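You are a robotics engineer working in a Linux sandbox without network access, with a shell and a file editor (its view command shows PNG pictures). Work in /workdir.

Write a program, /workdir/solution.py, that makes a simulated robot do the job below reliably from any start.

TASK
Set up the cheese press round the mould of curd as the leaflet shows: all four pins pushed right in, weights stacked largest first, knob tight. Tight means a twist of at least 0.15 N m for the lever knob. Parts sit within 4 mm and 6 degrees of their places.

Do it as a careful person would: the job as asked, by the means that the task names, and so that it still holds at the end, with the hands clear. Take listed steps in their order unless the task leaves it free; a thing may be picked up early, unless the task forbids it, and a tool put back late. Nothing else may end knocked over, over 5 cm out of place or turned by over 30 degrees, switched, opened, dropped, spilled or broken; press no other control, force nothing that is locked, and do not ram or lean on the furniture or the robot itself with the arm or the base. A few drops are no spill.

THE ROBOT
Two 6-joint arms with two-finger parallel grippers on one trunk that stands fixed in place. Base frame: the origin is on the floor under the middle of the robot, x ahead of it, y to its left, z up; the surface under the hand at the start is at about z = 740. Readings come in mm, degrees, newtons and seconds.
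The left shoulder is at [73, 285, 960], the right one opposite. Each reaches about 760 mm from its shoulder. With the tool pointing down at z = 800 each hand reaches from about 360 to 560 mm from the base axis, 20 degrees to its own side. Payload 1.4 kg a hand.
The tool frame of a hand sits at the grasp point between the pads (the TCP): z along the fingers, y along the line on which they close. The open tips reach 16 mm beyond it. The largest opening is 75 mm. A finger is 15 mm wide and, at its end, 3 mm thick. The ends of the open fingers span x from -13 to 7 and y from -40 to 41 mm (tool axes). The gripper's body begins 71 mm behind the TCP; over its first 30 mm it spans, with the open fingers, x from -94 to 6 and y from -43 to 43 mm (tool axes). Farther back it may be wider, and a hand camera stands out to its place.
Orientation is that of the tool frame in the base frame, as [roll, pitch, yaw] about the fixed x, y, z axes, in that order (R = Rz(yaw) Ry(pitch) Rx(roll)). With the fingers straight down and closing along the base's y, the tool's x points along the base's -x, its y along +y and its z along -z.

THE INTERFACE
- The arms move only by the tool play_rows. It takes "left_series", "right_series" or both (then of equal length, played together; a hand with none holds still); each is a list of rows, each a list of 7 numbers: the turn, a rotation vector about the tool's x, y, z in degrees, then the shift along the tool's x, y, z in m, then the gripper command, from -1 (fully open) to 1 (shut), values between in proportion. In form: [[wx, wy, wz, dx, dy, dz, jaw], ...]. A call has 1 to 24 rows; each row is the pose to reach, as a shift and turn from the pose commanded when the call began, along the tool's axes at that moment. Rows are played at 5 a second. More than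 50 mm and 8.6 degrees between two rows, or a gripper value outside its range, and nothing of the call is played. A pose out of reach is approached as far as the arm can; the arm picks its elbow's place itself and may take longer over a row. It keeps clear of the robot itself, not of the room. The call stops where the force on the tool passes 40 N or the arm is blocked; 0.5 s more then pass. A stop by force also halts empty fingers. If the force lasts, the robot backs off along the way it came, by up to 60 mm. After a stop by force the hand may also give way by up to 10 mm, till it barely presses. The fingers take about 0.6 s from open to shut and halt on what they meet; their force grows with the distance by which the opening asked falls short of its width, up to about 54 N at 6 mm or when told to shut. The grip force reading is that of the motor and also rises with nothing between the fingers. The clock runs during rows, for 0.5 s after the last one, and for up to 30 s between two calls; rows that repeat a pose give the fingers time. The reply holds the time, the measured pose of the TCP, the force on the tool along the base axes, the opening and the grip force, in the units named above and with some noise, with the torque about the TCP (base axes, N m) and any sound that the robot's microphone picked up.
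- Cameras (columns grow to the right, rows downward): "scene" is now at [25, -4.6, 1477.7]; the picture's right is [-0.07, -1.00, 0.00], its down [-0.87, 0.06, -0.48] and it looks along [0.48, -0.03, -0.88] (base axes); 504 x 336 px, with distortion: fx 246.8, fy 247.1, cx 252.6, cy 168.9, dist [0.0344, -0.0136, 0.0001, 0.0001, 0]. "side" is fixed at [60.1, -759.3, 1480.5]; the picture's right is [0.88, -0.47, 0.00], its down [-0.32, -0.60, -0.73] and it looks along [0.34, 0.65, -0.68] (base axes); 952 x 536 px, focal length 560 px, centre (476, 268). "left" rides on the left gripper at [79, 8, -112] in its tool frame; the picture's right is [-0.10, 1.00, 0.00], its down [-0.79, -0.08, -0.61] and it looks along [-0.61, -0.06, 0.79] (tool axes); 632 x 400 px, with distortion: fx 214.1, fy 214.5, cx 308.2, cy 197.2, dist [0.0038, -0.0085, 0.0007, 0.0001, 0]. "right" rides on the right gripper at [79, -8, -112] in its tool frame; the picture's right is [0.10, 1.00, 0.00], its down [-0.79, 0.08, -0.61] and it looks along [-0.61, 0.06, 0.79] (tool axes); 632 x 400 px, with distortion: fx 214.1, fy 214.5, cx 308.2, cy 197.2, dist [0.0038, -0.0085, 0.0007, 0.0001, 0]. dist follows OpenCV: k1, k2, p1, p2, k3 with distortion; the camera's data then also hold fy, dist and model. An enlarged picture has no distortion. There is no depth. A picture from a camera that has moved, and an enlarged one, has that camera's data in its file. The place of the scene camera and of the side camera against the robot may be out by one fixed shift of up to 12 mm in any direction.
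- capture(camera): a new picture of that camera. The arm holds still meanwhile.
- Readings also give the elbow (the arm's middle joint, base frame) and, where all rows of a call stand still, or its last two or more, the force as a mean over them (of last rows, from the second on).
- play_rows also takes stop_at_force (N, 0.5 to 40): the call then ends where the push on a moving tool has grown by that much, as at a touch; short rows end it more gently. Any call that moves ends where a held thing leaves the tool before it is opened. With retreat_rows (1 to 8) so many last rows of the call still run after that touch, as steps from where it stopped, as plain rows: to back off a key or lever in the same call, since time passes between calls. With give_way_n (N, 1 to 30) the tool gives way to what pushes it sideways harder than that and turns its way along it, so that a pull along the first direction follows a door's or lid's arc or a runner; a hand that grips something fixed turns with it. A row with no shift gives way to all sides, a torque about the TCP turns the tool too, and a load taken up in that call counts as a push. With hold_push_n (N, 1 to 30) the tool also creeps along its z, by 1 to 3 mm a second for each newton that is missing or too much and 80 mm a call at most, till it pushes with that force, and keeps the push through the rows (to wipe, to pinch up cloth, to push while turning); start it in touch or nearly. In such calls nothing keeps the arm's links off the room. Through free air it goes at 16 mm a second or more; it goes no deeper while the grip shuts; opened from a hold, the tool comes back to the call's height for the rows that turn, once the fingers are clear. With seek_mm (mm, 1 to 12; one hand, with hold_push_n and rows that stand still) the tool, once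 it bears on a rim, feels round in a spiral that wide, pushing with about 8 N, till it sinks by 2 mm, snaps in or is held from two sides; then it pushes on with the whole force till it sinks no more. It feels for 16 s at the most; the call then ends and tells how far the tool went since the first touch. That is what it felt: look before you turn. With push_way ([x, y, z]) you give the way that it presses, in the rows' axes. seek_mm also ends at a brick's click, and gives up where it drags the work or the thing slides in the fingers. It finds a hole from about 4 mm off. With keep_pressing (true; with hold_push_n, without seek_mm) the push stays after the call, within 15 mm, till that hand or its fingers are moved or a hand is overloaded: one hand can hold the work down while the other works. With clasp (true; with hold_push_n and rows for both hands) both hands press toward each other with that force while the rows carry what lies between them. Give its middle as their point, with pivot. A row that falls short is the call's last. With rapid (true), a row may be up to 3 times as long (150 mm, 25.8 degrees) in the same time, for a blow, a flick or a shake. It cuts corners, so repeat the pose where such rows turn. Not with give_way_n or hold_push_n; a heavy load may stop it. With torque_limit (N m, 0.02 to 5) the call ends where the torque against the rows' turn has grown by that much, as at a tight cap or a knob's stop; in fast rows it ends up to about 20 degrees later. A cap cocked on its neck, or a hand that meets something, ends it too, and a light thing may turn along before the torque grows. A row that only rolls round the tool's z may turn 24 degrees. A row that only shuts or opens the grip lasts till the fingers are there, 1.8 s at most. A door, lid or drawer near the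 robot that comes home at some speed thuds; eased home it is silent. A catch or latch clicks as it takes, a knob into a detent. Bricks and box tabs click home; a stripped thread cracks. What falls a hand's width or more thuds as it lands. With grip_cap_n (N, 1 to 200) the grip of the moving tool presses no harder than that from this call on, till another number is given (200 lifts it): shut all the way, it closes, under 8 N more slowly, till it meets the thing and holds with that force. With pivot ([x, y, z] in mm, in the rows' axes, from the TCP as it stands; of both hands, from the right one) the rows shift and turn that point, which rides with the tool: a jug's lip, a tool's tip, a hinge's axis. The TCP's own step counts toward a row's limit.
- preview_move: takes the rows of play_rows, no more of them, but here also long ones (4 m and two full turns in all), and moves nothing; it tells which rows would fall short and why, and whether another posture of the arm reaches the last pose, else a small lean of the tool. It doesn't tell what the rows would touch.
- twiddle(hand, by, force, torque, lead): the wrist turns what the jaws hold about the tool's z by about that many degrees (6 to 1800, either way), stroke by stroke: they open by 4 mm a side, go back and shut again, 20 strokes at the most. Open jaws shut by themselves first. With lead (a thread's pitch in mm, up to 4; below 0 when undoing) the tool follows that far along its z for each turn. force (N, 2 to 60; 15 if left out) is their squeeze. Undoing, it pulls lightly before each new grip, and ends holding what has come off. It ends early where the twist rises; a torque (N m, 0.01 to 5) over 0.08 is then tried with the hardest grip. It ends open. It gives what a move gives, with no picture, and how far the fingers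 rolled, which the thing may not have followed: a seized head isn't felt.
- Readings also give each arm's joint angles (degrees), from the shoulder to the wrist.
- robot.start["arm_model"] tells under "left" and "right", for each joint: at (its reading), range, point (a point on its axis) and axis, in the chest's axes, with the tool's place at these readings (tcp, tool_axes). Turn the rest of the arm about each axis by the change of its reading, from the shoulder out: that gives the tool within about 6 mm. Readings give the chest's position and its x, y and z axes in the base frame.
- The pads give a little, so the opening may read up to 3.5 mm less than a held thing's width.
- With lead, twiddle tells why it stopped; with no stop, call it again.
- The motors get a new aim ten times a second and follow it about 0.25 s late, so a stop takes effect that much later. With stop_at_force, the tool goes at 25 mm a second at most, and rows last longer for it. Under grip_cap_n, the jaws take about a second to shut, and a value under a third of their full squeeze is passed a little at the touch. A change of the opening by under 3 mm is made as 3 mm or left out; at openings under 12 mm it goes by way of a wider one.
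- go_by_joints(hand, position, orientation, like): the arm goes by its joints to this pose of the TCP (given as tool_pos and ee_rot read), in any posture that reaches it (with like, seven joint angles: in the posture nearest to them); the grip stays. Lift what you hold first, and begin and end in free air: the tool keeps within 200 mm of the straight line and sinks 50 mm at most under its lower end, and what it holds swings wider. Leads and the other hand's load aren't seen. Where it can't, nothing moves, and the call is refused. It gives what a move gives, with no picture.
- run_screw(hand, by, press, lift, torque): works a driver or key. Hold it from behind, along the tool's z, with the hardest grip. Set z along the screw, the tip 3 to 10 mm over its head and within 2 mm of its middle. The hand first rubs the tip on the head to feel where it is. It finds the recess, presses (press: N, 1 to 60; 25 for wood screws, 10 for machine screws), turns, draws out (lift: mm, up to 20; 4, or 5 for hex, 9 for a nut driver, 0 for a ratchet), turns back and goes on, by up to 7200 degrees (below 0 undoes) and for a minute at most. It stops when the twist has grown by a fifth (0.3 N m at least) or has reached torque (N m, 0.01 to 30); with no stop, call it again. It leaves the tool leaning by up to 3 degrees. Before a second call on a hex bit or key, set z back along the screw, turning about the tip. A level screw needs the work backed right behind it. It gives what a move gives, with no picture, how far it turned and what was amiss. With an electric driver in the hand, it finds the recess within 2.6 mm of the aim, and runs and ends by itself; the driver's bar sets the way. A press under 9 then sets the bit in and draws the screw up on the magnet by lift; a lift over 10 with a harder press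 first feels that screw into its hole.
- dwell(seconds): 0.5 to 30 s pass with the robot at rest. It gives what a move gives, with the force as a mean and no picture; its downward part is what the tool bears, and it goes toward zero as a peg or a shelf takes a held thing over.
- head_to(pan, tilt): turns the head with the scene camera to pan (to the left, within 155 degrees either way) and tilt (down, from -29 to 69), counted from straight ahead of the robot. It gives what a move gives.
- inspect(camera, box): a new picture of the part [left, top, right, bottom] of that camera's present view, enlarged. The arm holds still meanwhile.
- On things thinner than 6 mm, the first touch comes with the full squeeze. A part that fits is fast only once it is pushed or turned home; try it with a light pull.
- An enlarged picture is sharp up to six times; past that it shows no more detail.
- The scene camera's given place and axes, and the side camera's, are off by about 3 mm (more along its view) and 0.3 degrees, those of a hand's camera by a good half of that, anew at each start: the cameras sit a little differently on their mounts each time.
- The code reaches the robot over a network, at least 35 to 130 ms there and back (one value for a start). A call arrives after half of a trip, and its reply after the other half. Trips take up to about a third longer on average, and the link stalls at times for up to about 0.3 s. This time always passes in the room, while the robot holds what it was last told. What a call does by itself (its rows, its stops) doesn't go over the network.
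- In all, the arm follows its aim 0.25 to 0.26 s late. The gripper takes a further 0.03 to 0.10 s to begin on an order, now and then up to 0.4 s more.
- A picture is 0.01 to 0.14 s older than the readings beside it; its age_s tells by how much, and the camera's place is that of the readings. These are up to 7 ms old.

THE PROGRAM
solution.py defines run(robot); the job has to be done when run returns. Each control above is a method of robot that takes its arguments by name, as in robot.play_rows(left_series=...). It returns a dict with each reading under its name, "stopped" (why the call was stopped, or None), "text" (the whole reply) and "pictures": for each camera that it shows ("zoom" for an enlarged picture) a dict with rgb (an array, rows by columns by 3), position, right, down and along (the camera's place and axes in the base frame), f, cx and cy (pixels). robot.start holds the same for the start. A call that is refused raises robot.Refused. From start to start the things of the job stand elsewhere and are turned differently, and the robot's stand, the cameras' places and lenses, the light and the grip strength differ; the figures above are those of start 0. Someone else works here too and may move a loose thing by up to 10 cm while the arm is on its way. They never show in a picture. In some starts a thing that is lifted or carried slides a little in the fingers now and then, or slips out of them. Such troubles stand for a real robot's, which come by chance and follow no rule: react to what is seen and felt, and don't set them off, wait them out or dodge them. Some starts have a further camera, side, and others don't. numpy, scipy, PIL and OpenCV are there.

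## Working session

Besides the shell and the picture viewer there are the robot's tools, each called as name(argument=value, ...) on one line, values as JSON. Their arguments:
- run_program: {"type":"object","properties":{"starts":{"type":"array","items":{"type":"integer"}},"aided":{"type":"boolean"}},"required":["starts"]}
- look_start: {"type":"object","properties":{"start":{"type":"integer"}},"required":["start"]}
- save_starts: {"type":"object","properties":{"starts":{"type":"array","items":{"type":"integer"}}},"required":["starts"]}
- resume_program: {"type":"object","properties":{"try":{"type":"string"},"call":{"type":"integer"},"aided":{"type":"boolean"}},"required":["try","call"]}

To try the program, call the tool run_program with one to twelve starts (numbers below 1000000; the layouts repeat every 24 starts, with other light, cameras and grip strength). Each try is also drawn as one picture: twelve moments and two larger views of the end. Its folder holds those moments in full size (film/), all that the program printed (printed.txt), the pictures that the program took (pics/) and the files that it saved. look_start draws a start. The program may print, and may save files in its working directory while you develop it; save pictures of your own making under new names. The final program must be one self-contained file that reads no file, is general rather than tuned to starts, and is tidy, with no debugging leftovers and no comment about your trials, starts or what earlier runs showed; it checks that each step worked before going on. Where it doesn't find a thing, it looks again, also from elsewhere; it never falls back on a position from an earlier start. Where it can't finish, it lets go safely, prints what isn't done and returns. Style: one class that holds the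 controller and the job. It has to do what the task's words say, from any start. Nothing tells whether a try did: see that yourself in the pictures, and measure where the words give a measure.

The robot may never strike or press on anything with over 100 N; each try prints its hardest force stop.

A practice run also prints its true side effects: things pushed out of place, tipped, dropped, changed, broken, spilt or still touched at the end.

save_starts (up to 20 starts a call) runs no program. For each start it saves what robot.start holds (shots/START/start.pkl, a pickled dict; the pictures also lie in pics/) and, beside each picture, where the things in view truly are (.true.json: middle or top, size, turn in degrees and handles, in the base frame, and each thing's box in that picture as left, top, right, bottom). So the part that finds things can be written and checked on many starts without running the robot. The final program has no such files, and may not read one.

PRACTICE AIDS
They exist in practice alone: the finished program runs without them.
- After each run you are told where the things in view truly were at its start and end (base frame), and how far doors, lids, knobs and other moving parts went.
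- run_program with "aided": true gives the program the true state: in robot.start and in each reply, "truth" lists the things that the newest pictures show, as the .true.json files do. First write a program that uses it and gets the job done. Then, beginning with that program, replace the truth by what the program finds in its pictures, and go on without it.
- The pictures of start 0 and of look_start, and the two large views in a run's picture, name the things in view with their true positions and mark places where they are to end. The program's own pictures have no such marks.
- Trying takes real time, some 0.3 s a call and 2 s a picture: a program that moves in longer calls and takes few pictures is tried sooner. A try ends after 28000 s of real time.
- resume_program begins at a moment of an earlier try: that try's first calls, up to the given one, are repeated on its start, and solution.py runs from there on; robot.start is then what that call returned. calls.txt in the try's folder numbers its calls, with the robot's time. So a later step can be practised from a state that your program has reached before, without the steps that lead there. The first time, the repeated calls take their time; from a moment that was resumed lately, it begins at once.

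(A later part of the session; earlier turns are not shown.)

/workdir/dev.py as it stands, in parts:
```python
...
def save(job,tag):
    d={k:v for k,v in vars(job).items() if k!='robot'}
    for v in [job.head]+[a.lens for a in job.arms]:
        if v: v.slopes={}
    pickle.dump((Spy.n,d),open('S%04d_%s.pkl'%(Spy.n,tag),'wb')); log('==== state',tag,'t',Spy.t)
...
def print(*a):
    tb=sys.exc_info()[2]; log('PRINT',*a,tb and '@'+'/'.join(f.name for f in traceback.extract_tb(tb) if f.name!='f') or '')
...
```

run_program(starts=[179,180,181,182,184,185,186,187,188,189,190,191], aided=false)

```text
start 179: the program ran to its end; ended at 1450 s after 771 calls; force stops 0; side effects: none; picture: runs/051_start179/film.png
truly, at the start (base frame, mm): press frame middle [474.0, 136.0, 850.0], turned -93.0 degrees; whey pan middle [533.0, 383.0, 750.0], turned 92.0 degrees; cheese mould middle [347.0, 392.0, 775.0], turned -95.0 degrees; follower disc middle [335.0, 559.0, 761.0], turned 81.0 degrees; guide bar middle [336.0, 187.0, 749.0], turned -86.0 degrees; plunger rod middle [435.0, 353.0, 777.0], turned 114.0 degrees; press lever middle [244.0, 269.0, 781.0], turned -87.0 degrees; steel pin middle [265.0, -125.0, 749.0], turned -75.0 degrees; steel pin middle [276.0, -165.0, 749.0], turned -75.0 degrees; steel pin middle [287.0, -205.0, 749.0], turned -75.0 degrees; steel pin middle [298.0, -245.0, 749.0], turned -75.0 degrees; black weight middle [336.0, -6.0, 746.0], turned 57.0 degrees; red weight middle [667.0, -179.0, 746.0], turned 141.0 degrees; green weight middle [576.0, -92.0, 746.0], turned 122.0 degrees; yellow weight middle [485.0, -232.0, 746.0], turned 118.0 degrees; lever knob middle [589.0, -306.0, 754.0], turned -82.0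 degrees
truly, at the end (base frame, mm): press frame middle [461.0, -5.0, 850.0], turned -111.0 degrees; whey pan middle [473.0, 24.0, 780.0], turned -2.0 degrees; cheese mould middle [473.0, 24.0, 809.0], turned 109.0 degrees; follower disc middle [474.0, 24.0, 835.0], turned -15.0 degrees; guide bar middle [472.0, 24.0, 884.0], turned -111.0 degrees; plunger rod middle [473.0, 24.0, 883.0], turned 96.0 degrees; press lever middle [469.0, 15.0, 961.0], turned -111.0 degrees; steel pin middle [498.0, 104.0, 897.0], turned -111.0 degrees; steel pin middle [438.0, -54.0, 897.0], turned -111.0 degrees; steel pin middle [507.0, 102.0, 930.0], turned -111.0 degrees; steel pin middle [447.0, -59.0, 946.0], turned -111.0 degrees; black weight middle [419.0, -116.0, 944.0], turned 36.0 degrees; red weight middle [419.0, -116.0, 956.0], turned 151.0 degrees; green weight middle [419.0, -116.0, 968.0], turned 101.0 degrees; yellow weight middle [419.0, -117.0, 980.0], turned 112.0 degrees; lever knob middle [418.0, -117.0, 1000.0], turned -91.0 degrees
Mishap: the left arm fell short.
The cheese press is set up.

start 180: the program ran to its end; ended at 1363 s after 714 calls; force stops 0; side effects: none; picture: runs/051_start180/film.png
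truly, at the start (base frame, mm): press frame middle [505.0, -86.0, 850.0], turned -89.0 degrees; whey pan middle [591.0, 196.0, 750.0], turned 123.0 degrees; cheese mould middle [286.0, 202.0, 775.0], turned 124.0 degrees; follower disc middle [457.0, 341.0, 761.0], turned 8.0 degrees; guide bar middle [333.0, -110.0, 749.0], turned -84.0 degrees; plunger rod middle [392.0, 260.0, 777.0], turned -126.0 degrees; press lever middle [242.0, -90.0, 781.0], turned -94.0 degrees; steel pin middle [245.0, -345.0, 749.0], turned -89.0 degrees; steel pin middle [246.0, -387.0, 749.0], turned -89.0 degrees; steel pin middle [247.0, -428.0, 749.0], turned -89.0 degrees; steel pin middle [248.0, -470.0, 749.0], turned -89.0 degrees; black weight middle [341.0, -355.0, 746.0], turned -84.0 degrees; red weight middle [535.0, -495.0, 746.0], turned 146.0 degrees; green weight middle [587.0, -351.0, 746.0], turned -59.0 degrees; yellow weight middle [497.0, -328.0, 746.0], turned -110.0 degrees; lever knob middle [412.0, -444.0, 754.0], turned 137.0 degrees
truly, at the end (base frame, mm): press frame middle [458.0, -14.0, 850.0], turned -80.0 degrees; whey pan middle [454.0, 15.0, 780.0], turned 88.0 degrees; cheese mould middle [453.0, 16.0, 809.0], turned 15.0 degrees; follower disc middle [454.0, 17.0, 835.0], turned 18.0 degrees; guide bar middle [454.0, 16.0, 884.0], turned -80.0 degrees; plunger rod middle [454.0, 17.0, 883.0], turned 168.0 degrees; press lever middle [455.0, 7.0, 961.0], turned -80.0 degrees; steel pin middle [434.0, 97.0, 897.0], turned -80.0 degrees; steel pin middle [463.0, -70.0, 897.0], turned -80.0 degrees; steel pin middle [444.0, 100.0, 930.0], turned -79.0 degrees; steel pin middle [474.0, -68.0, 946.0], turned -80.0 degrees; black weight middle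 [479.0, -132.0, 944.0], turned 30.0 degrees; red weight middle [479.0, -133.0, 956.0], turned -174.0 degrees; green weight middle [479.0, -133.0, 968.0], turned -34.0 degrees; yellow weight middle [479.0, -133.0, 980.0], turned -100.0 degrees; lever knob middle [478.0, -133.0, 1000.0], turned 139.0 degrees
The cheese press is set up.

start 181: the program ran to its end; ended at 1358 s after 750 calls; force stops 0; side effects: none; picture: runs/051_start181/film.png
truly, at the start (base frame, mm): press frame middle [510.0, -20.0, 850.0], turned -90.0 degrees; whey pan middle [529.0, 246.0, 750.0], turned -159.0 degrees; cheese mould middle [391.0, 261.0, 775.0], turned -81.0 degrees; follower disc middle [399.0, 440.0, 761.0], turned 52.0 degrees; guide bar middle [355.0, -60.0, 749.0], turned 92.0 degrees; plunger rod middle [635.0, 215.0, 777.0], turned -143.0 degrees; press lever middle [289.0, 287.0, 781.0], turned 88.0 degrees; steel pin middle [308.0, -290.0, 749.0], turned -96.0 degrees; steel pin middle [304.0, -332.0, 749.0], turned -96.0 degrees; steel pin middle [300.0, -373.0, 749.0], turned -96.0 degrees; steel pin middle [296.0, -414.0, 749.0], turned -96.0 degrees; black weight middle [465.0, -271.0, 746.0], turned -89.0 degrees; red weight middle [627.0, -352.0, 746.0], turned -162.0 degrees; green weight middle [546.0, -280.0, 746.0], turned 124.0 degrees; yellow weight middle [505.0, -366.0, 746.0], turned 23.0 degrees; lever knob middle [437.0, -468.0, 754.0], turned -111.0 degrees
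truly, at the end (base frame, mm): press frame middle [460.0, -16.0, 850.0], turned -81.0 degrees; whey pan middle [455.0, 14.0, 780.0], turned 124.0 degrees; cheese mould middle [454.0, 15.0, 809.0], turned -176.0 degrees; follower disc middle [455.0, 16.0, 835.0], turned 1.0 degrees; guide bar middle [455.0, 14.0, 884.0], turned 99.0 degrees; plunger rod middle [456.0, 15.0, 883.0], turned -164.0 degrees; press lever middle [456.0, 5.0, 961.0], turned -81.0 degrees; steel pin middle [475.0, -70.0, 946.0], turned -81.0 degrees; steel pin middle [446.0, 99.0, 930.0], turned -80.0 degrees; steel pin middle [465.0, -70.0, 897.0], turned -81.0 degrees; steel pin middle [437.0, 98.0, 897.0], turned -81.0 degrees; black weight middle [479.0, -134.0, 944.0], turned -35.0 degrees; red weight middle [479.0, -135.0, 956.0], turned -138.0 degrees; green weight middle [479.0, -135.0, 968.0], turned 164.0 degrees; yellow weight middle [479.0, -135.0, 980.0], turned 79.0 degrees; lever knob middle [478.0, -135.0, 1000.0], turned -91.0 degrees
Mishap: the bar is not where it was.
The cheese press is set up.

start 182: the program ran to its end; ended at 1555 s after 809 calls; force stops 0; side effects: none; picture: runs/051_start182/film.png
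truly, at the start (base frame, mm): press frame middle [547.0, 76.0, 850.0], turned -77.0 degrees; whey pan middle [342.0, 184.0, 750.0], turned -151.0 degrees; cheese mould middle [420.0, 336.0, 775.0], turned 16.0 degrees; follower disc middle [545.0, 374.0, 761.0], turned 46.0 degrees; guide bar middle [375.0, -32.0, 749.0], turned -87.0 degrees; plunger rod middle [366.0, 586.0, 777.0], turned 138.0 degrees; press lever middle [274.0, -71.0, 781.0], turned -93.0 degrees; steel pin middle [370.0, -211.0, 749.0], turned -103.0 degrees; steel pin middle [361.0, -252.0, 749.0], turned -103.0 degrees; steel pin middle [352.0, -292.0, 749.0], turned -103.0 degrees; steel pin middle [343.0, -333.0, 749.0], turned -103.0 degrees; black weight middle [484.0, -149.0, 746.0], turned -94.0 degrees; red weight middle [657.0, -267.0, 746.0], turned 55.0 degrees; green weight middle [562.0, -190.0, 746.0], turned -115.0 degrees; yellow weight middle [503.0, -287.0, 746.0], turned 72.0 degrees; lever knob middle [575.0, -447.0, 754.0], turned 162.0 degrees
truly, at the end (base frame, mm): press frame middle [449.0, -2.0, 850.0], turned -110.0 degrees; whey pan middle [460.0, 28.0, 780.0], turned 177.0 degrees; cheese mould middle [461.0, 27.0, 809.0], turned -109.0 degrees; follower disc middle [462.0, 28.0, 835.0], turned 12.0 degrees; guide bar middle [461.0, 26.0, 884.0], turned -110.0 degrees; plunger rod middle [462.0, 27.0, 883.0], turned 43.0 degrees; press lever middle [457.0, 18.0, 961.0], turned -110.0 degrees; steel pin middle [436.0, -57.0, 946.0], turned -110.0 degrees; steel pin middle [494.0, 104.0, 930.0], turned -110.0 degrees; steel pin middle [427.0, -53.0, 897.0], turned -110.0 degrees; steel pin middle [485.0, 108.0, 897.0], turned 70.0 degrees; black weight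 middle [408.0, -114.0, 944.0], turned -53.0 degrees; red weight middle [409.0, -115.0, 956.0], turned 79.0 degrees; green weight middle [409.0, -115.0, 968.0], turned -105.0 degrees; yellow weight middle [409.0, -115.0, 980.0], turned 111.0 degrees; lever knob middle [408.0, -116.0, 1000.0], turned 136.0 degrees
Mishap: the black slipped out of the fingers.
The cheese press is set up.

start 184: the program ran to its end; ended at 1332 s after 702 calls; force stops 0; side effects: none; picture: runs/051_start184/film.png
truly, at the start (base frame, mm): press frame middle [560.0, -120.0, 850.0], turned -90.0 degrees; whey pan middle [601.0, 172.0, 750.0], turned -2.0 degrees; cheese mould middle [430.0, 136.0, 775.0], turned -87.0 degrees; follower disc middle [465.0, 267.0, 761.0], turned 121.0 degrees; guide bar middle [415.0, -188.0, 749.0], turned -81.0 degrees; plunger rod middle [364.0, 217.0, 777.0], turned -162.0 degrees; press lever middle [327.0, -46.0, 781.0], turned -91.0 degrees; steel pin middle [372.0, -353.0, 749.0], turned -72.0 degrees; steel pin middle [385.0, -393.0, 749.0], turned -72.0 degrees; steel pin middle [398.0, -432.0, 749.0], turned -72.0 degrees; steel pin middle [411.0, -472.0, 749.0], turned -72.0 degrees; black weight middle [545.0, -347.0, 746.0], turned 59.0 degrees; red weight middle [598.0, -464.0, 746.0], turned 143.0 degrees; green weight middle [726.0, -362.0, 746.0], turned 25.0 degrees; yellow weight middle [490.0, -428.0, 746.0], turned -108.0 degrees; lever knob middle [555.0, -587.0, 754.0], turned -25.0 degrees
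truly, at the end (base frame, mm): press frame middle [512.0, -119.0, 850.0], turned -120.0 degrees; whey pan middle [529.0, -93.0, 780.0], turned -47.0 degrees; cheese mould middle [529.0, -92.0, 809.0], turned -135.0 degrees; follower disc middle [530.0, -92.0, 835.0], turned 106.0 degrees; guide bar middle [528.0, -93.0, 884.0], turned -120.0 degrees; plunger rod middle [529.0, -93.0, 883.0], turned 155.0 degrees; press lever middle [523.0, -101.0, 961.0], turned -120.0 degrees; steel pin middle [564.0, -18.0, 897.0], turned -119.0 degrees; steel pin middle [480.0, -165.0, 897.0], turned -119.0 degrees; steel pin middle [575.0, -22.0, 930.0], turned -120.0 degrees; steel pin middle [490.0, -171.0, 946.0], turned -120.0 degrees; black weight middle [452.0, -222.0, 944.0], turned 74.0 degrees; red weight middle [452.0, -223.0, 956.0], turned 173.0 degrees; green weight middle [452.0, -224.0, 968.0], turned 24.0 degrees; yellow weight middle [452.0, -224.0, 980.0], turned -93.0 degrees; lever knob middle [452.0, -224.0, 1000.0], turned -45.0 degrees
The cheese press is set up.

start 185: the program ran to its end; ended at 1427 s after 764 calls; force stops 0; side effects: none; picture: runs/051_start185/film.png
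truly, at the start (base frame, mm): press frame middle [536.0, 222.0, 850.0], turned -88.0 degrees; whey pan middle [577.0, 513.0, 750.0], turned -42.0 degrees; cheese mould middle [392.0, 392.0, 775.0], turned 84.0 degrees; follower disc middle [380.0, 576.0, 761.0], turned 166.0 degrees; guide bar middle [391.0, 178.0, 749.0], turned -95.0 degrees; plunger rod middle [485.0, 634.0, 777.0], turned -32.0 degrees; press lever middle [305.0, 282.0, 781.0], turned -88.0 degrees; steel pin middle [325.0, -101.0, 749.0], turned -72.0 degrees; steel pin middle [338.0, -141.0, 749.0], turned -72.0 degrees; steel pin middle [351.0, -180.0, 749.0], turned -72.0 degrees; steel pin middle [363.0, -220.0, 749.0], turned -72.0 degrees; black weight middle [454.0, -68.0, 746.0], turned -95.0 degrees; red weight middle [550.0, -17.0, 746.0], turned -78.0 degrees; green weight middle [633.0, 1.0, 746.0], turned -160.0 degrees; yellow weight middle [572.0, -108.0, 746.0], turned -101.0 degrees; lever knob middle [505.0, -171.0, 754.0], turned 125.0 degrees
truly, at the end (base frame, mm): press frame middle [503.0, 269.0, 850.0], turned -119.0 degrees; whey pan middle [518.0, 296.0, 780.0], turned -42.0 degrees; cheese mould middle [519.0, 296.0, 809.0], turned 143.0 degrees; follower disc middle [520.0, 297.0, 835.0], turned 91.0 degrees; guide bar middle [518.0, 296.0, 884.0], turned 61.0 degrees; plunger rod middle [519.0, 296.0, 883.0], turned -78.0 degrees; press lever middle [513.0, 288.0, 961.0], turned -120.0 degrees; steel pin middle [556.0, 371.0, 897.0], turned -119.0 degrees; steel pin middle [472.0, 223.0, 897.0], turned -119.0 degrees; steel pin middle [564.0, 367.0, 930.0], turned -119.0 degrees; steel pin middle [481.0, 219.0, 946.0], turned -119.0 degrees; black weight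 middle [444.0, 165.0, 944.0], turned -48.0 degrees; red weight middle [444.0, 165.0, 956.0], turned -61.0 degrees; green weight middle [443.0, 164.0, 968.0], turned -174.0 degrees; yellow weight middle [443.0, 164.0, 980.0], turned -84.0 degrees; lever knob middle [443.0, 165.0, 1000.0], turned 123.0 degrees
The cheese press is set up.

start 186: the program ran to its end; ended at 1581 s after 850 calls; force stops 0; side effects: none; picture: runs/051_start186/film.png
truly, at the start (base frame, mm): press frame middle [604.0, -77.0, 850.0], turned -98.0 degrees; whey pan middle [703.0, 260.0, 750.0], turned -50.0 degrees; cheese mould middle [385.0, 193.0, 775.0], turned -161.0 degrees; follower disc middle [513.0, 281.0, 761.0], turned 39.0 degrees; guide bar middle [434.0, -9.0, 749.0], turned -88.0 degrees; plunger rod middle [400.0, 278.0, 777.0], turned -171.0 degrees; press lever middle [340.0, -41.0, 781.0], turned -89.0 degrees; steel pin middle [369.0, -336.0, 749.0], turned -100.0 degrees; steel pin middle [361.0, -378.0, 749.0], turned -100.0 degrees; steel pin middle [354.0, -418.0, 749.0], turned -100.0 degrees; steel pin middle [346.0, -459.0, 749.0], turned -100.0 degrees; black weight middle [433.0, -230.0, 746.0], turned -127.0 degrees; red weight middle [576.0, -396.0, 746.0], turned -105.0 degrees; green weight middle [619.0, -308.0, 746.0], turned 104.0 degrees; yellow weight middle [472.0, -404.0, 746.0], turned -83.0 degrees; lever knob middle [634.0, -485.0, 754.0], turned -158.0 degrees
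truly, at the end (base frame, mm): press frame middle [510.0, -124.0, 850.0], turned -119.0 degrees; whey pan middle [523.0, -97.0, 780.0], turned -82.0 degrees; cheese mould middle [525.0, -97.0, 809.0], turned 149.0 degrees; follower disc middle [526.0, -97.0, 835.0], turned 24.0 degrees; guide bar middle [525.0, -98.0, 884.0], turned 61.0 degrees; plunger rod middle [526.0, -97.0, 883.0], turned 175.0 degrees; press lever middle [521.0, -106.0, 961.0], turned -119.0 degrees; steel pin middle [488.0, -176.0, 946.0], turned -119.0 degrees; steel pin middle [571.0, -27.0, 930.0], turned -119.0 degrees; steel pin middle [479.0, -170.0, 897.0], turned -119.0 degrees; steel pin middle [561.0, -22.0, 897.0], turned -119.0 degrees; black weight middle [452.0, -229.0, 944.0], turned -66.0 degrees; red weight middle [451.0, -229.0, 956.0], turned -74.0 degrees; green weight middle [451.0, -229.0, 968.0], turned 119.0 degrees; yellow weight middle [451.0, -230.0, 980.0], turned -23.0 degrees; lever knob middle [451.0, -230.0, 1000.0], turned -179.0 degrees
Mishap: the knob did not come between the pads.
The cheese press is set up.

start 187: the program ran to its end; ended at 1603 s after 811 calls; force stops 0; side effects: none; picture: runs/051_start187/film.png
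truly, at the start (base frame, mm): press frame middle [534.0, -89.0, 850.0], turned -84.0 degrees; whey pan middle [559.0, 182.0, 750.0], turned -103.0 degrees; cheese mould middle [405.0, 181.0, 775.0], turned 86.0 degrees; follower disc middle [456.0, 372.0, 761.0], turned 77.0 degrees; guide bar middle [372.0, -38.0, 749.0], turned 97.0 degrees; plunger rod middle [283.0, 121.0, 777.0], turned 43.0 degrees; press lever middle [289.0, -82.0, 781.0], turned -89.0 degrees; steel pin middle [349.0, -376.0, 749.0], turned -102.0 degrees; steel pin middle [340.0, -417.0, 749.0], turned -102.0 degrees; steel pin middle [332.0, -457.0, 749.0], turned -102.0 degrees; steel pin middle [323.0, -498.0, 749.0], turned -102.0 degrees; black weight middle [456.0, -348.0, 746.0], turned 63.0 degrees; red weight middle [662.0, -400.0, 746.0], turned -114.0 degrees; green weight middle [578.0, -344.0, 746.0], turned 57.0 degrees; yellow weight middle [566.0, -494.0, 746.0], turned -91.0 degrees; lever knob middle [435.0, -505.0, 754.0], turned -8.0 degrees
truly, at the end (base frame, mm): press frame middle [473.0, -89.0, 850.0], turned -119.0 degrees; whey pan middle [489.0, -61.0, 780.0], turned -146.0 degrees; cheese mould middle [489.0, -61.0, 809.0], turned 33.0 degrees; follower disc middle [490.0, -61.0, 835.0], turned 19.0 degrees; guide bar middle [489.0, -63.0, 884.0], turned 61.0 degrees; plunger rod middle [490.0, -62.0, 883.0], turned -3.0 degrees; press lever middle [484.0, -71.0, 961.0], turned -119.0 degrees; steel pin middle [452.0, -139.0, 946.0], turned -119.0 degrees; steel pin middle [535.0, 9.0, 930.0], turned -119.0 degrees; steel pin middle [442.0, -134.0, 897.0], turned -120.0 degrees; steel pin middle [526.0, 14.0, 897.0], turned -120.0 degrees; black weight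 middle [416.0, -194.0, 944.0], turned 109.0 degrees; red weight middle [416.0, -195.0, 956.0], turned -84.0 degrees; green weight middle [416.0, -195.0, 968.0], turned 72.0 degrees; yellow weight middle [416.0, -195.0, 980.0], turned -60.0 degrees; lever knob middle [415.0, -195.0, 1000.0], turned -63.0 degrees
The cheese press is set up.

start 188: the program ran to its end; ended at 1491 s after 798 calls; force stops 0; side effects: none; picture: runs/051_start188/film.png
truly, at the start (base frame, mm): press frame middle [510.0, 180.0, 850.0], turned -90.0 degrees; whey pan middle [707.0, 479.0, 750.0], turned -174.0 degrees; cheese mould middle [395.0, 493.0, 775.0], turned 151.0 degrees; follower disc middle [568.0, 623.0, 761.0], turned -23.0 degrees; guide bar middle [369.0, 256.0, 749.0], turned -80.0 degrees; plunger rod middle [646.0, 346.0, 777.0], turned -76.0 degrees; press lever middle [292.0, 283.0, 781.0], turned -90.0 degrees; steel pin middle [355.0, -20.0, 749.0], turned -86.0 degrees; steel pin middle [357.0, -62.0, 749.0], turned -86.0 degrees; steel pin middle [360.0, -102.0, 749.0], turned -86.0 degrees; steel pin middle [363.0, -144.0, 749.0], turned -86.0 degrees; black weight middle [463.0, -35.0, 746.0], turned -100.0 degrees; red weight middle [623.0, -56.0, 746.0], turned -47.0 degrees; green weight middle [539.0, -43.0, 746.0], turned -82.0 degrees; yellow weight middle [446.0, -126.0, 746.0], turned -66.0 degrees; lever knob middle [423.0, -209.0, 754.0], turned -71.0 degrees
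truly, at the end (base frame, mm): press frame middle [482.0, 335.0, 850.0], turned -119.0 degrees; whey pan middle [499.0, 361.0, 780.0], turned 169.0 degrees; cheese mould middle [498.0, 362.0, 809.0], turned 162.0 degrees; follower disc middle [499.0, 362.0, 835.0], turned -82.0 degrees; guide bar middle [498.0, 361.0, 884.0], turned 61.0 degrees; plunger rod middle [499.0, 362.0, 883.0], turned -135.0 degrees; press lever middle [493.0, 354.0, 961.0], turned -120.0 degrees; steel pin middle [534.0, 437.0, 897.0], turned -119.0 degrees; steel pin middle [450.0, 289.0, 897.0], turned -119.0 degrees; steel pin middle [544.0, 432.0, 930.0], turned -119.0 degrees; steel pin middle [460.0, 284.0, 946.0], turned -119.0 degrees; black weight middle [423.0, 231.0, 944.0], turned -39.0 degrees; red weight middle [423.0, 230.0, 956.0], turned -16.0 degrees; green weight middle [423.0, 230.0, 968.0], turned -66.0 degrees; yellow weight middle [423.0, 230.0, 980.0], turned -36.0 degrees; lever knob middle [423.0, 230.0, 1000.0], turned -81.0 degrees
Mishap: the pan did not come between the pads.
Mishap: the knob is not where it was.
The cheese press is set up.

start 189: the program ran to its end; ended at 1404 s after 738 calls; force stops 0; side effects: none; picture: runs/051_start189/film.png
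truly, at the start (base frame, mm): press frame middle [518.0, -72.0, 850.0], turned -87.0 degrees; whey pan middle [507.0, 199.0, 750.0], turned -154.0 degrees; cheese mould middle [327.0, 186.0, 775.0], turned -7.0 degrees; follower disc middle [459.0, 334.0, 761.0], turned -174.0 degrees; guide bar middle [380.0, -111.0, 749.0], turned 83.0 degrees; plunger rod middle [389.0, 333.0, 777.0], turned -75.0 degrees; press lever middle [277.0, -67.0, 781.0], turned -90.0 degrees; steel pin middle [365.0, -326.0, 749.0], turned -108.0 degrees; steel pin middle [353.0, -366.0, 749.0], turned -108.0 degrees; steel pin middle [340.0, -405.0, 749.0], turned -108.0 degrees; steel pin middle [328.0, -445.0, 749.0], turned -108.0 degrees; black weight middle [478.0, -301.0, 746.0], turned 93.0 degrees; red weight middle [541.0, -417.0, 746.0], turned 141.0 degrees; green weight middle [568.0, -298.0, 746.0], turned -120.0 degrees; yellow weight middle [449.0, -396.0, 746.0], turned -115.0 degrees; lever knob middle [626.0, -472.0, 754.0], turned -82.0 degrees
truly, at the end (base frame, mm): press frame middle [460.0, -58.0, 850.0], turned -120.0 degrees; whey pan middle [477.0, -31.0, 780.0], turned 131.0 degrees; cheese mould middle [477.0, -31.0, 809.0], turned -56.0 degrees; follower disc middle [478.0, -31.0, 835.0], turned 126.0 degrees; guide bar middle [476.0, -32.0, 884.0], turned 60.0 degrees; plunger rod middle [477.0, -31.0, 883.0], turned -90.0 degrees; press lever middle [471.0, -40.0, 961.0], turned -120.0 degrees; steel pin middle [437.0, -109.0, 946.0], turned -120.0 degrees; steel pin middle [523.0, 39.0, 930.0], turned -120.0 degrees; steel pin middle [430.0, -103.0, 897.0], turned -120.0 degrees; steel pin middle [514.0, 44.0, 897.0], turned -120.0 degrees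; black weight middle [401.0, -162.0, 944.0], turned 153.0 degrees; red weight middle [400.0, -162.0, 956.0], turned 170.0 degrees; green weight middle [399.0, -162.0, 968.0], turned -106.0 degrees; yellow weight middle [399.0, -162.0, 980.0], turned -116.0 degrees; lever knob middle [400.0, -163.0, 1000.0], turned -106.0 degrees
The cheese press is set up.

start 190: the program ran to its end; ended at 1017 s after 558 calls; force stops 0; side effects: cheese plunger on the floor; picture: runs/051_start190/film.png
truly, at the start (base frame, mm): press frame middle [557.0, 171.0, 850.0], turned -99.0 degrees; whey pan middle [675.0, 496.0, 750.0], turned 124.0 degrees; cheese mould middle [444.0, 483.0, 775.0], turned -76.0 degrees; follower disc middle [400.0, 702.0, 761.0], turned -173.0 degrees; guide bar middle [387.0, 226.0, 749.0], turned -89.0 degrees; plunger rod middle [379.0, 631.0, 777.0], turned -1.0 degrees; press lever middle [296.0, 284.0, 781.0], turned -101.0 degrees; steel pin middle [339.0, -71.0, 749.0], turned -93.0 degrees; steel pin middle [337.0, -113.0, 749.0], turned -93.0 degrees; steel pin middle [335.0, -154.0, 749.0], turned -93.0 degrees; steel pin middle [333.0, -196.0, 749.0], turned -93.0 degrees; black weight middle [349.0, 36.0, 746.0], turned -89.0 degrees; red weight middle [674.0, -154.0, 746.0], turned -9.0 degrees; green weight middle [517.0, -57.0, 746.0], turned 95.0 degrees; yellow weight middle [447.0, -86.0, 746.0], turned -55.0 degrees; lever knob middle [422.0, -261.0, 754.0], turned -165.0 degrees
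truly, at the end (base frame, mm): press frame middle [507.0, 302.0, 850.0], turned -120.0 degrees; whey pan middle [523.0, 329.0, 780.0], turned 110.0 degrees; cheese mould middle [522.0, 330.0, 809.0], turned -62.0 degrees; follower disc middle [521.0, 330.0, 835.0], turned 112.0 degrees; guide bar middle [523.0, 329.0, 884.0], turned 60.0 degrees; plunger rod middle [30.0, 579.0, 10.0], turned 48.0 degrees; press lever middle [296.0, 284.0, 781.0], turned -101.0 degrees; steel pin middle [339.0, -69.0, 749.0], turned -93.0 degrees; steel pin middle [337.0, -111.0, 749.0], turned -93.0 degrees; steel pin middle [477.0, 257.0, 897.0], turned -120.0 degrees; steel pin middle [561.0, 405.0, 897.0], turned -120.0 degrees; black weight middle [349.0, 36.0, 746.0], turned -89.0 degrees; red weight middle [674.0, -154.0, 746.0], turned -9.0 degrees; green weight middle [517.0, -57.0, 746.0], turned 95.0 degrees; yellow weight middle [447.0, -86.0, 746.0], turned -55.0 degrees; lever knob middle [422.0, -261.0, 754.0], turned -165.0 degrees
Mishap: the bar slipped out of the fingers.
Mishap: the plunger is not where it was.
Mishap: the plunger is nowhere to be seen.
Mishap: the plunger is nowhere to be seen.
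Mishap: the plunger is nowhere to be seen.
Mishap: the plunger is nowhere to be seen.
Mishap: the plunger is nowhere to be seen.
Mishap: the plunger is nowhere to be seen.
Mishap: the plunger is nowhere to be seen.
Not done: fitting the plunger, fitting the lever, fitting the pin2, fitting the pin3, fitting the black, fitting the red, fitting the green, fitting the yellow, fitting the knob, tightening the knob.

start 191: the program ran to its end; ended at 1576 s after 817 calls; force stops 0; side effects: none; picture: runs/051_start191/film.png
truly, at the start (base frame, mm): press frame middle [472.0, 255.0, 850.0], turned 83.0 degrees; whey pan middle [563.0, 593.0, 750.0], turned 106.0 degrees; cheese mould middle [317.0, 511.0, 775.0], turned -120.0 degrees; follower disc middle [331.0, 643.0, 761.0], turned -88.0 degrees; guide bar middle [308.0, 238.0, 749.0], turned -90.0 degrees; plunger rod middle [435.0, 544.0, 777.0], turned 139.0 degrees; press lever middle [237.0, 277.0, 781.0], turned -94.0 degrees; steel pin middle [309.0, -31.0, 749.0], turned -112.0 degrees; steel pin middle [294.0, -70.0, 749.0], turned -112.0 degrees; steel pin middle [278.0, -108.0, 749.0], turned -112.0 degrees; steel pin middle [263.0, -147.0, 749.0], turned -112.0 degrees; black weight middle [409.0, -16.0, 746.0], turned -86.0 degrees; red weight middle [643.0, -30.0, 746.0], turned -133.0 degrees; green weight middle [560.0, -27.0, 746.0], turned -164.0 degrees; yellow weight middle [444.0, -110.0, 746.0], turned -82.0 degrees; lever knob middle [418.0, -291.0, 754.0], turned 41.0 degrees
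truly, at the end (base frame, mm): press frame middle [444.0, 281.0, 850.0], turned -122.0 degrees; whey pan middle [461.0, 308.0, 780.0], turned 90.0 degrees; cheese mould middle [461.0, 308.0, 809.0], turned -77.0 degrees; follower disc middle [462.0, 308.0, 835.0], turned -165.0 degrees; guide bar middle [460.0, 307.0, 884.0], turned -122.0 degrees; plunger rod middle [461.0, 307.0, 883.0], turned 106.0 degrees; press lever middle [455.0, 300.0, 961.0], turned -122.0 degrees; steel pin middle [420.0, 231.0, 946.0], turned -122.0 degrees; steel pin middle [509.0, 377.0, 930.0], turned -121.0 degrees; steel pin middle [411.0, 236.0, 897.0], turned -122.0 degrees; steel pin middle [501.0, 382.0, 897.0], turned -122.0 degrees; black weight middle [381.0, 180.0, 944.0], turned -58.0 degrees; red weight middle [381.0, 180.0, 956.0], turned -105.0 degrees; green weight middle [380.0, 179.0, 968.0], turned -152.0 degrees; yellow weight middle [380.0, 180.0, 980.0], turned -54.0 degrees; lever knob middle [380.0, 179.0, 1000.0], turned 56.0 degrees
The cheese press is set up.
```

View /workdir/runs/051_start190/film.png

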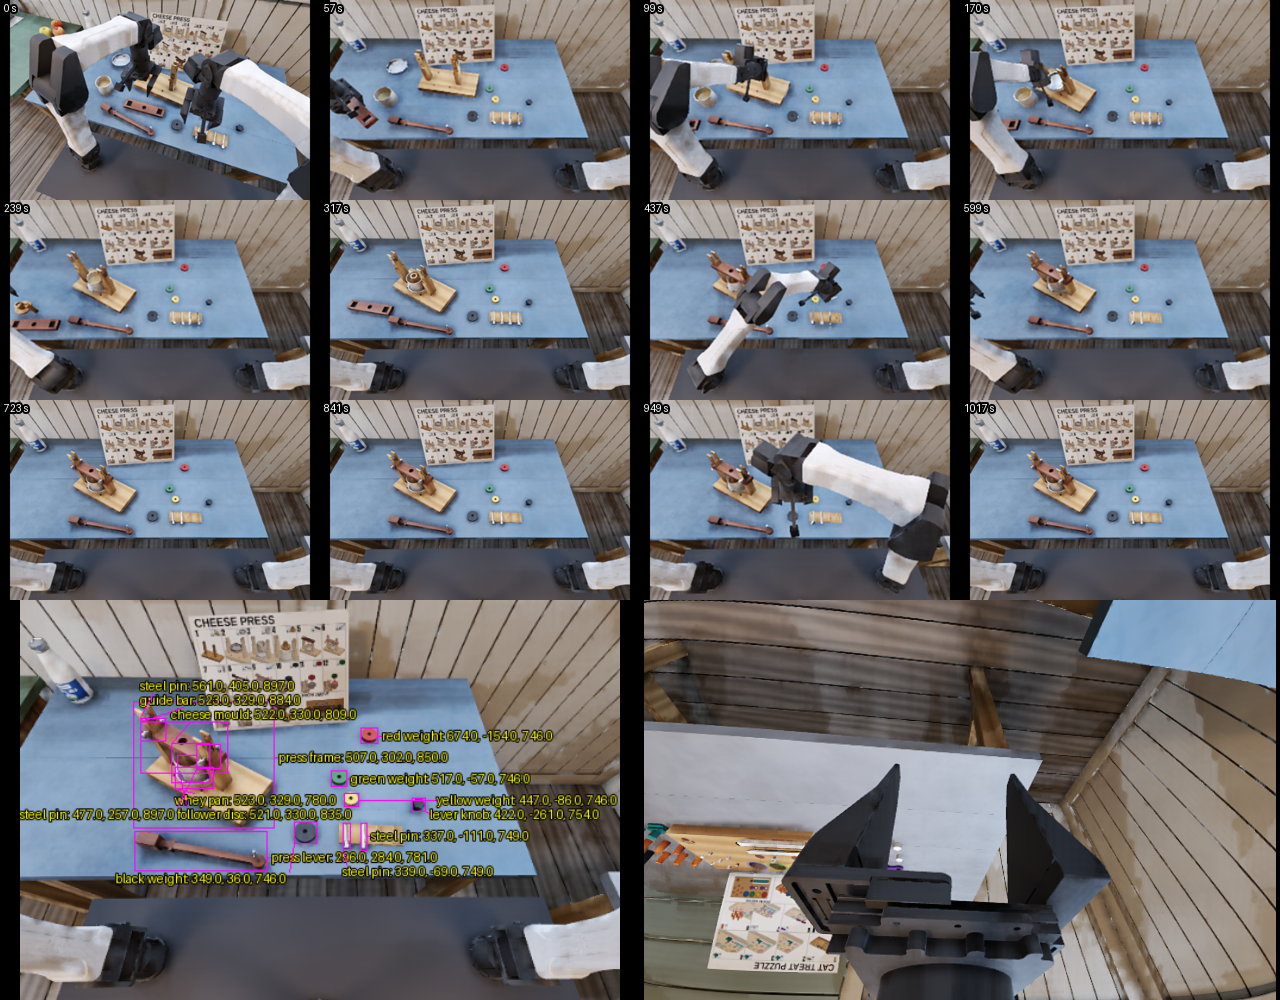

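```bash
cd /workdir; ls runs/051_start190 runs/051_start190/film; ls runs/051_start190/pics | wc -l; cat runs/051_start190/printed.txt; head -5 runs/051_start190/calls.txt; ls runs/051_start190/pics | grep png | tr '\n' ' '
```

```text
runs/051_start190:
calls.txt
film
film.png
pics
printed.txt
solution.py

runs/051_start190/film:
00_0s.png
01_57s.png
02_99s.png
03_170s.png
04_239s.png
05_317s.png
06_437s.png
07_599s.png
08_723s.png
09_841s.png
10_949s.png
11_1017s.png
334
Mishap: the bar slipped out of the fingers.
Mishap: the plunger is not where it was.
Mishap: the plunger is nowhere to be seen.
Mishap: the plunger is nowhere to be seen.
Mishap: the plunger is nowhere to be seen.
Mishap: the plunger is nowhere to be seen.
Mishap: the plunger is nowhere to be seen.
Mishap: the plunger is nowhere to be seen.
Mishap: the plunger is nowhere to be seen.
Not done: fitting the plunger, fitting the lever, fitting the pin2, fitting the pin3, fitting the black, fitting the red, fitting the green, fitting the yellow, fitting the knob, tightening the knob.
1 4.5 s play_rows
2 9.5 s play_rows
3 10.8 s head_to
4 10.9 s capture
5 10.9 s inspect
000_left.png 000_right.png 000_scene.png 000_side.png 005_scene.png 006_zoom.png 007_zoom.png 008_zoom.png 013_left.png 017_left.png 024_left.png 029_left.png 041_left.png 047_left.png 060_left.png 065_left.png 068_left.png 080_left.png 085_left.png 088_left.png 098_left.png 104_left.png 108_left.png 109_zoom.png 121_left.png 124_left.png 128_left.png 133_left.png 137_left.png 140_left.png 141_zoom.png 151_left.png 155_left.png 158_left.png 165_left.png 169_left.png 174_left.png 175_zoom.png 186_left.png 190_left.png 194_left.png 199_left.png 206_scene.png 207_zoom.png 208_zoom.png 209_zoom.png 210_zoom.png 211_zoom.png 215_left.png 219_left.png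 224_left.png 227_left.png 230_left.png 232_zoom.png 233_zoom.png 234_zoom.png 248_left.png 253_right.png 256_right.png 261_right.png 264_right.png 275_left.png 279_left.png 284_left.png 289_left.png 293_left.png 294_zoom.png 308_left.png 309_zoom.png 315_right.png 318_right.png 324_right.png 327_right.png 340_left.png 343_left.png 348_left.png 351_left.png 354_left.png 355_zoom.png 369_left.png 370_zoom.png 374_left.png 376_left.png 377_zoom.png 383_scene.png 384_zoom.png 385_zoom.png 386_zoom.png 387_zoom.png 390_left.png 393_left.png 396_left.png 402_right.png 405_right.png 406_zoom.png 409_right.png 415_scene.png 416_zoom.png 417_zoom.png 418_zoom.png 419_zoom.png 422_left.png 425_left.png 428_left.png 433_right.png 437_right.png 438_zoom.png 442_right.png 448_scene.png 449_zoom.png 450_zoom.png 451_zoom.png 452_zoom.png 455_left.png 458_left.png 461_left.png 466_right.png 470_right.png 473_right.png 479_scene.png 480_zoom.png 481_zoom.png 482_zoom.png 483_zoom.png 486_left.png 489_left.png 492_left.png 497_right.png 500_right.png 501_zoom.png 505_right.png 511_scene.png 512_zoom.png 513_zoom.png 514_zoom.png 515_zoom.png 518_left.png 521_left.png 524_left.png 529_right.png 532_right.png 533_zoom.png 537_right.png 543_scene.png 544_zoom.png 545_zoom.png 546_zoom.png 547_zoom.png 550_left.png 553_left.png 556_left.png 561_right.png 564_right.png 565_zoom.png 569_right.png 576_scene.png 577_zoom.png 578_zoom.png 579_zoom.png 580_zoom.png 583_left.png 586_left.png 589_left.png 595_right.png 598_right.png 599_zoom.png 602_right.png 
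```

```bash
cd /workdir && python - <<'E'
from PIL import Image
d='runs/051_start190/pics/'
fs=['186_left','190_left','194_left','199_left','206_scene','208_zoom']
W=Image.new('RGB',(632*3,800))
for k,f in enumerate(fs): W.paste(Image.open(d+f+'.png').convert('RGB').resize((632,400)),(632*(k%3),400*(k//3)))
W.save('/tmp/v.png')
E
sed -n '175,205p' runs/051_start190/calls.txt | tr '\n' ';'
```

```text
175 317.0 s head_to;176 317.1 s capture;177 317.2 s inspect;178 317.2 s inspect;179 317.3 s inspect;180 318.0 s inspect;181 322.4 s inspect;182 328.2 s play_rows;183 329.3 s dwell;184 330.4 s dwell;185 330.5 s capture;186 333.5 s play_rows;187 334.6 s dwell;188 334.7 s capture;189 337.6 s play_rows;190 339.4 s play_rows;191 341.6 s play_rows;192 342.7 s dwell;193 342.8 s capture;194 347.0 s play_rows;195 348.1 s dwell;196 348.1 s capture;197 351.1 s play_rows;198 352.2 s dwell;199 352.3 s capture;200 352.4 s inspect;201 352.4 s inspect;202 353.1 s inspect;203 356.3 s play_rows;204 358.9 s play_rows;205 361.3 s play_rows;
```

View /tmp/v.png

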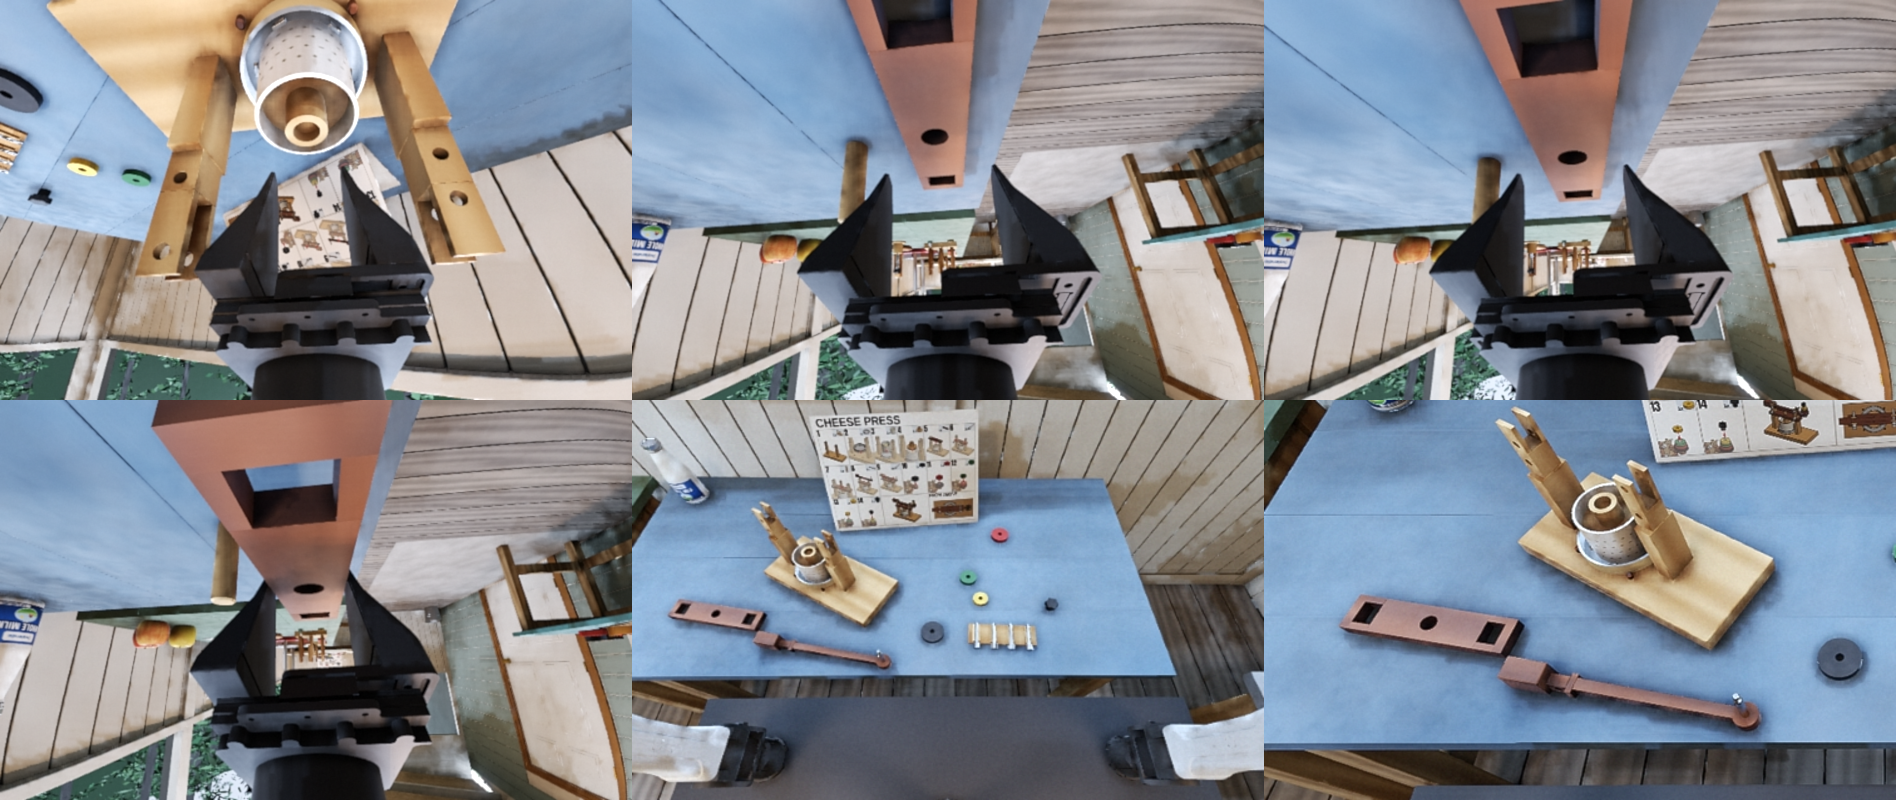

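```bash
cd /workdir && sed -n '158,176p' runs/051_start190/calls.txt | tr '\n' ';'; echo; cat > /tmp/probe.py <<'E'
def run(robot):
    r=robot.start
    print({k:v for k,v in r.items() if k in('time_s','left_tool_pos','left_ee_rot','left_opening','stopped','text')})
    r=robot.capture(camera='scene')
    print([(t['name'],t['centre'],t['tilt'],t['yaw']) for t in r['truth'] if t['name'] in('plunger rod','guide bar')])
    r=robot.capture(camera='left')
    print([(t['name'],t['centre'],t['tilt'],t['yaw']) for t in r['truth'] if t['name'] in('plunger rod','guide bar')])
E
cp /tmp/probe.py solution.py
```

```text
158 285.7 s capture;159 291.8 s play_rows;160 292.9 s dwell;161 293.9 s dwell;162 294.0 s capture;163 296.7 s play_rows;164 297.8 s dwell;165 297.9 s capture;166 300.6 s play_rows;167 302.3 s play_rows;168 304.5 s play_rows;169 305.6 s dwell;170 305.7 s capture;171 308.8 s play_rows;172 310.6 s play_rows;173 312.8 s play_rows;174 315.9 s play_rows;175 317.0 s head_to;176 317.1 s capture;
```

resume_program(try="runs/051_start190", call=171, aided=true)

```text
start 190: the program ran to its end; ended at 309 s after 2 calls; force stops 0; side effects: cheese plunger on the floor; picture: runs/052_start190/film.png
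truly, at the start (base frame, mm): press frame middle [557.0, 171.0, 850.0], turned -99.0 degrees; whey pan middle [675.0, 496.0, 750.0], turned 124.0 degrees; cheese mould middle [444.0, 483.0, 775.0], turned -76.0 degrees; follower disc middle [400.0, 702.0, 761.0], turned -173.0 degrees; guide bar middle [387.0, 226.0, 749.0], turned -89.0 degrees; plunger rod middle [379.0, 631.0, 777.0], turned -1.0 degrees; press lever middle [296.0, 284.0, 781.0], turned -101.0 degrees; steel pin middle [339.0, -71.0, 749.0], turned -93.0 degrees; steel pin middle [337.0, -113.0, 749.0], turned -93.0 degrees; steel pin middle [335.0, -154.0, 749.0], turned -93.0 degrees; steel pin middle [333.0, -196.0, 749.0], turned -93.0 degrees; black weight middle [349.0, 36.0, 746.0], turned -89.0 degrees; red weight middle [674.0, -154.0, 746.0], turned -9.0 degrees; green weight middle [517.0, -57.0, 746.0], turned 95.0 degrees; yellow weight middle [447.0, -86.0, 746.0], turned -55.0 degrees; lever knob middle [422.0, -261.0, 754.0], turned -165.0 degrees
truly, at the end (base frame, mm): press frame middle [507.0, 302.0, 850.0], turned -120.0 degrees; whey pan middle [523.0, 329.0, 780.0], turned 110.0 degrees; cheese mould middle [522.0, 330.0, 809.0], turned -62.0 degrees; follower disc middle [521.0, 330.0, 835.0], turned 112.0 degrees; guide bar middle [397.0, 562.0, 749.0], turned 80.0 degrees; plunger rod middle [59.0, 610.0, 10.0], turned -132.0 degrees; press lever middle [296.0, 284.0, 781.0], turned -101.0 degrees; steel pin middle [339.0, -71.0, 749.0], turned -93.0 degrees; steel pin middle [337.0, -113.0, 749.0], turned -93.0 degrees; steel pin middle [335.0, -154.0, 749.0], turned -93.0 degrees; steel pin middle [333.0, -196.0, 749.0], turned -93.0 degrees; black weight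 middle [349.0, 36.0, 746.0], turned -89.0 degrees; red weight middle [674.0, -154.0, 746.0], turned -9.0 degrees; green weight middle [517.0, -57.0, 746.0], turned 95.0 degrees; yellow weight middle [447.0, -86.0, 746.0], turned -55.0 degrees; lever knob middle [422.0, -261.0, 754.0], turned -165.0 degrees
{'stopped': 'stopped in row 8 (left hand): the held thing left the tool; the commanded pose is now the measured one', 'text': "time_s: 308.8\nleft_tool_pos: [404.4, 519.9, 937.6]\nleft_ee_rot: [-174.9, 38.0, -96.1]\nleft_force: [0.0, 0.1, 0.4]\nleft_moment: [-0.03, -0.05, -0.01]\nleft_opening: 0.0\nleft_gripper_force: 44.4\nleft_joint angles: [-25.6, 12.8, 0.0, 103.9, 36.4, 118.4, 49.6]\nleft_elbow: [131.1, 333.9, 1217.1]\nright_tool_pos: [58.8, -557.4, 979.4]\nright_ee_rot: [179.5, 10.3, 89.9]\nright_force: [1.3, -0.4, -1.0]\nright_moment: [-0.01, -0.01, -0.03]\nright_opening: 75.0\nright_gripper_force: 0.1\nright_joint angles: [-90.6, -3.1, 0.0, 106.9, 66.0, 89.4, -0.4]\nright_elbow: [60.1, -306.0, 1224.0]\nleft joints allow a turn about the tool's z of: [170.0, -60.0]\nchest position: [0.0, 0.0, 960.0]\nchest axes: [[1.0, 0.0, 0.0], [0.0, 1.0, 0.0], [0.0, 0.0, 1.0]]\nhead pan, tilt: [-0.1, 60.0]\nheard: thud\nstops so far: 2\nstopped in row 8 (left hand): the held thing left the tool; the commanded pose is now the measured one", 'time_s': 308.8, 'left_tool_pos': [404.4, 519.9, 937.6], 'left_ee_rot': [-174.9, 38.0, -96.1], 'left_opening': 0.0}
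[('guide bar', [397.0, 562.0, 749.0], 0, 80.0), ('plunger rod', [67.0, 618.0, 10.0], 90, 48.0)]
[('guide bar', [397.0, 562.0, 749.0], 0, 80.0), ('plunger rod', [61.0, 612.0, 10.0], 90, 48.0)]
```

```bash
cd /workdir && cp /tmp/sol_051.py solution.py && grep -h "slipped out" runs/0{3[0-9],4[0-9],50}_start*/log.txt 2>/dev/null | sed -e 's/^\[[0-9 ]*\] PRINT Mishap: the //' -e 's/ slipped out of the fingers. @persist//' | grep -v "/step" | awk '{print $1, $2}' | sed -e 's/pin[0-9]/pin/' | sort | uniq -c | sort -rn | head -60; ls -d runs/04[4-9]_* runs/050_* | wc -l
```

```text
      2 yellow/mount/take/back_off/slide/drive/note/note 
      2 yellow/mount/insert/travel/drive/note/note 
      2 pin/mount/insert/travel/drive/note/note 
      2 follower/mount/take/back_off/slide/drive/note/note 
      1 red/mount/take/back_off/slide/drive/note/note 
      1 pin/mount/take/back_off/slide/drive/note/note 
      1 pan/mount/take/back_off/slide/drive/note/note 
      1 pan/mount/insert/travel/drive/note/note 
      1 mould/mount/take/back_off/slide/drive/note/note 
      1 mould/mount/insert/travel/drive/note/note 
      1 lever/mount/take/back_off/slide/drive/note/note 
      1 lever/mount/insert/travel/drive/note/note 
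      1 follower/mount/insert/travel/drive/note/note 
      1 black/mount/take/back_off/slide/drive/note/note 
      1 black/mount/insert/travel/drive/note/note 
      1 bar/place_frame/<genexpr>/move_aside/take/back_off/slide/drive/note/note 
      1 bar/place_frame/<genexpr>/move_aside/lay/travel/drive/note/note 
      1 bar/mount/take/back_off/slide/drive/note/note 
51
```

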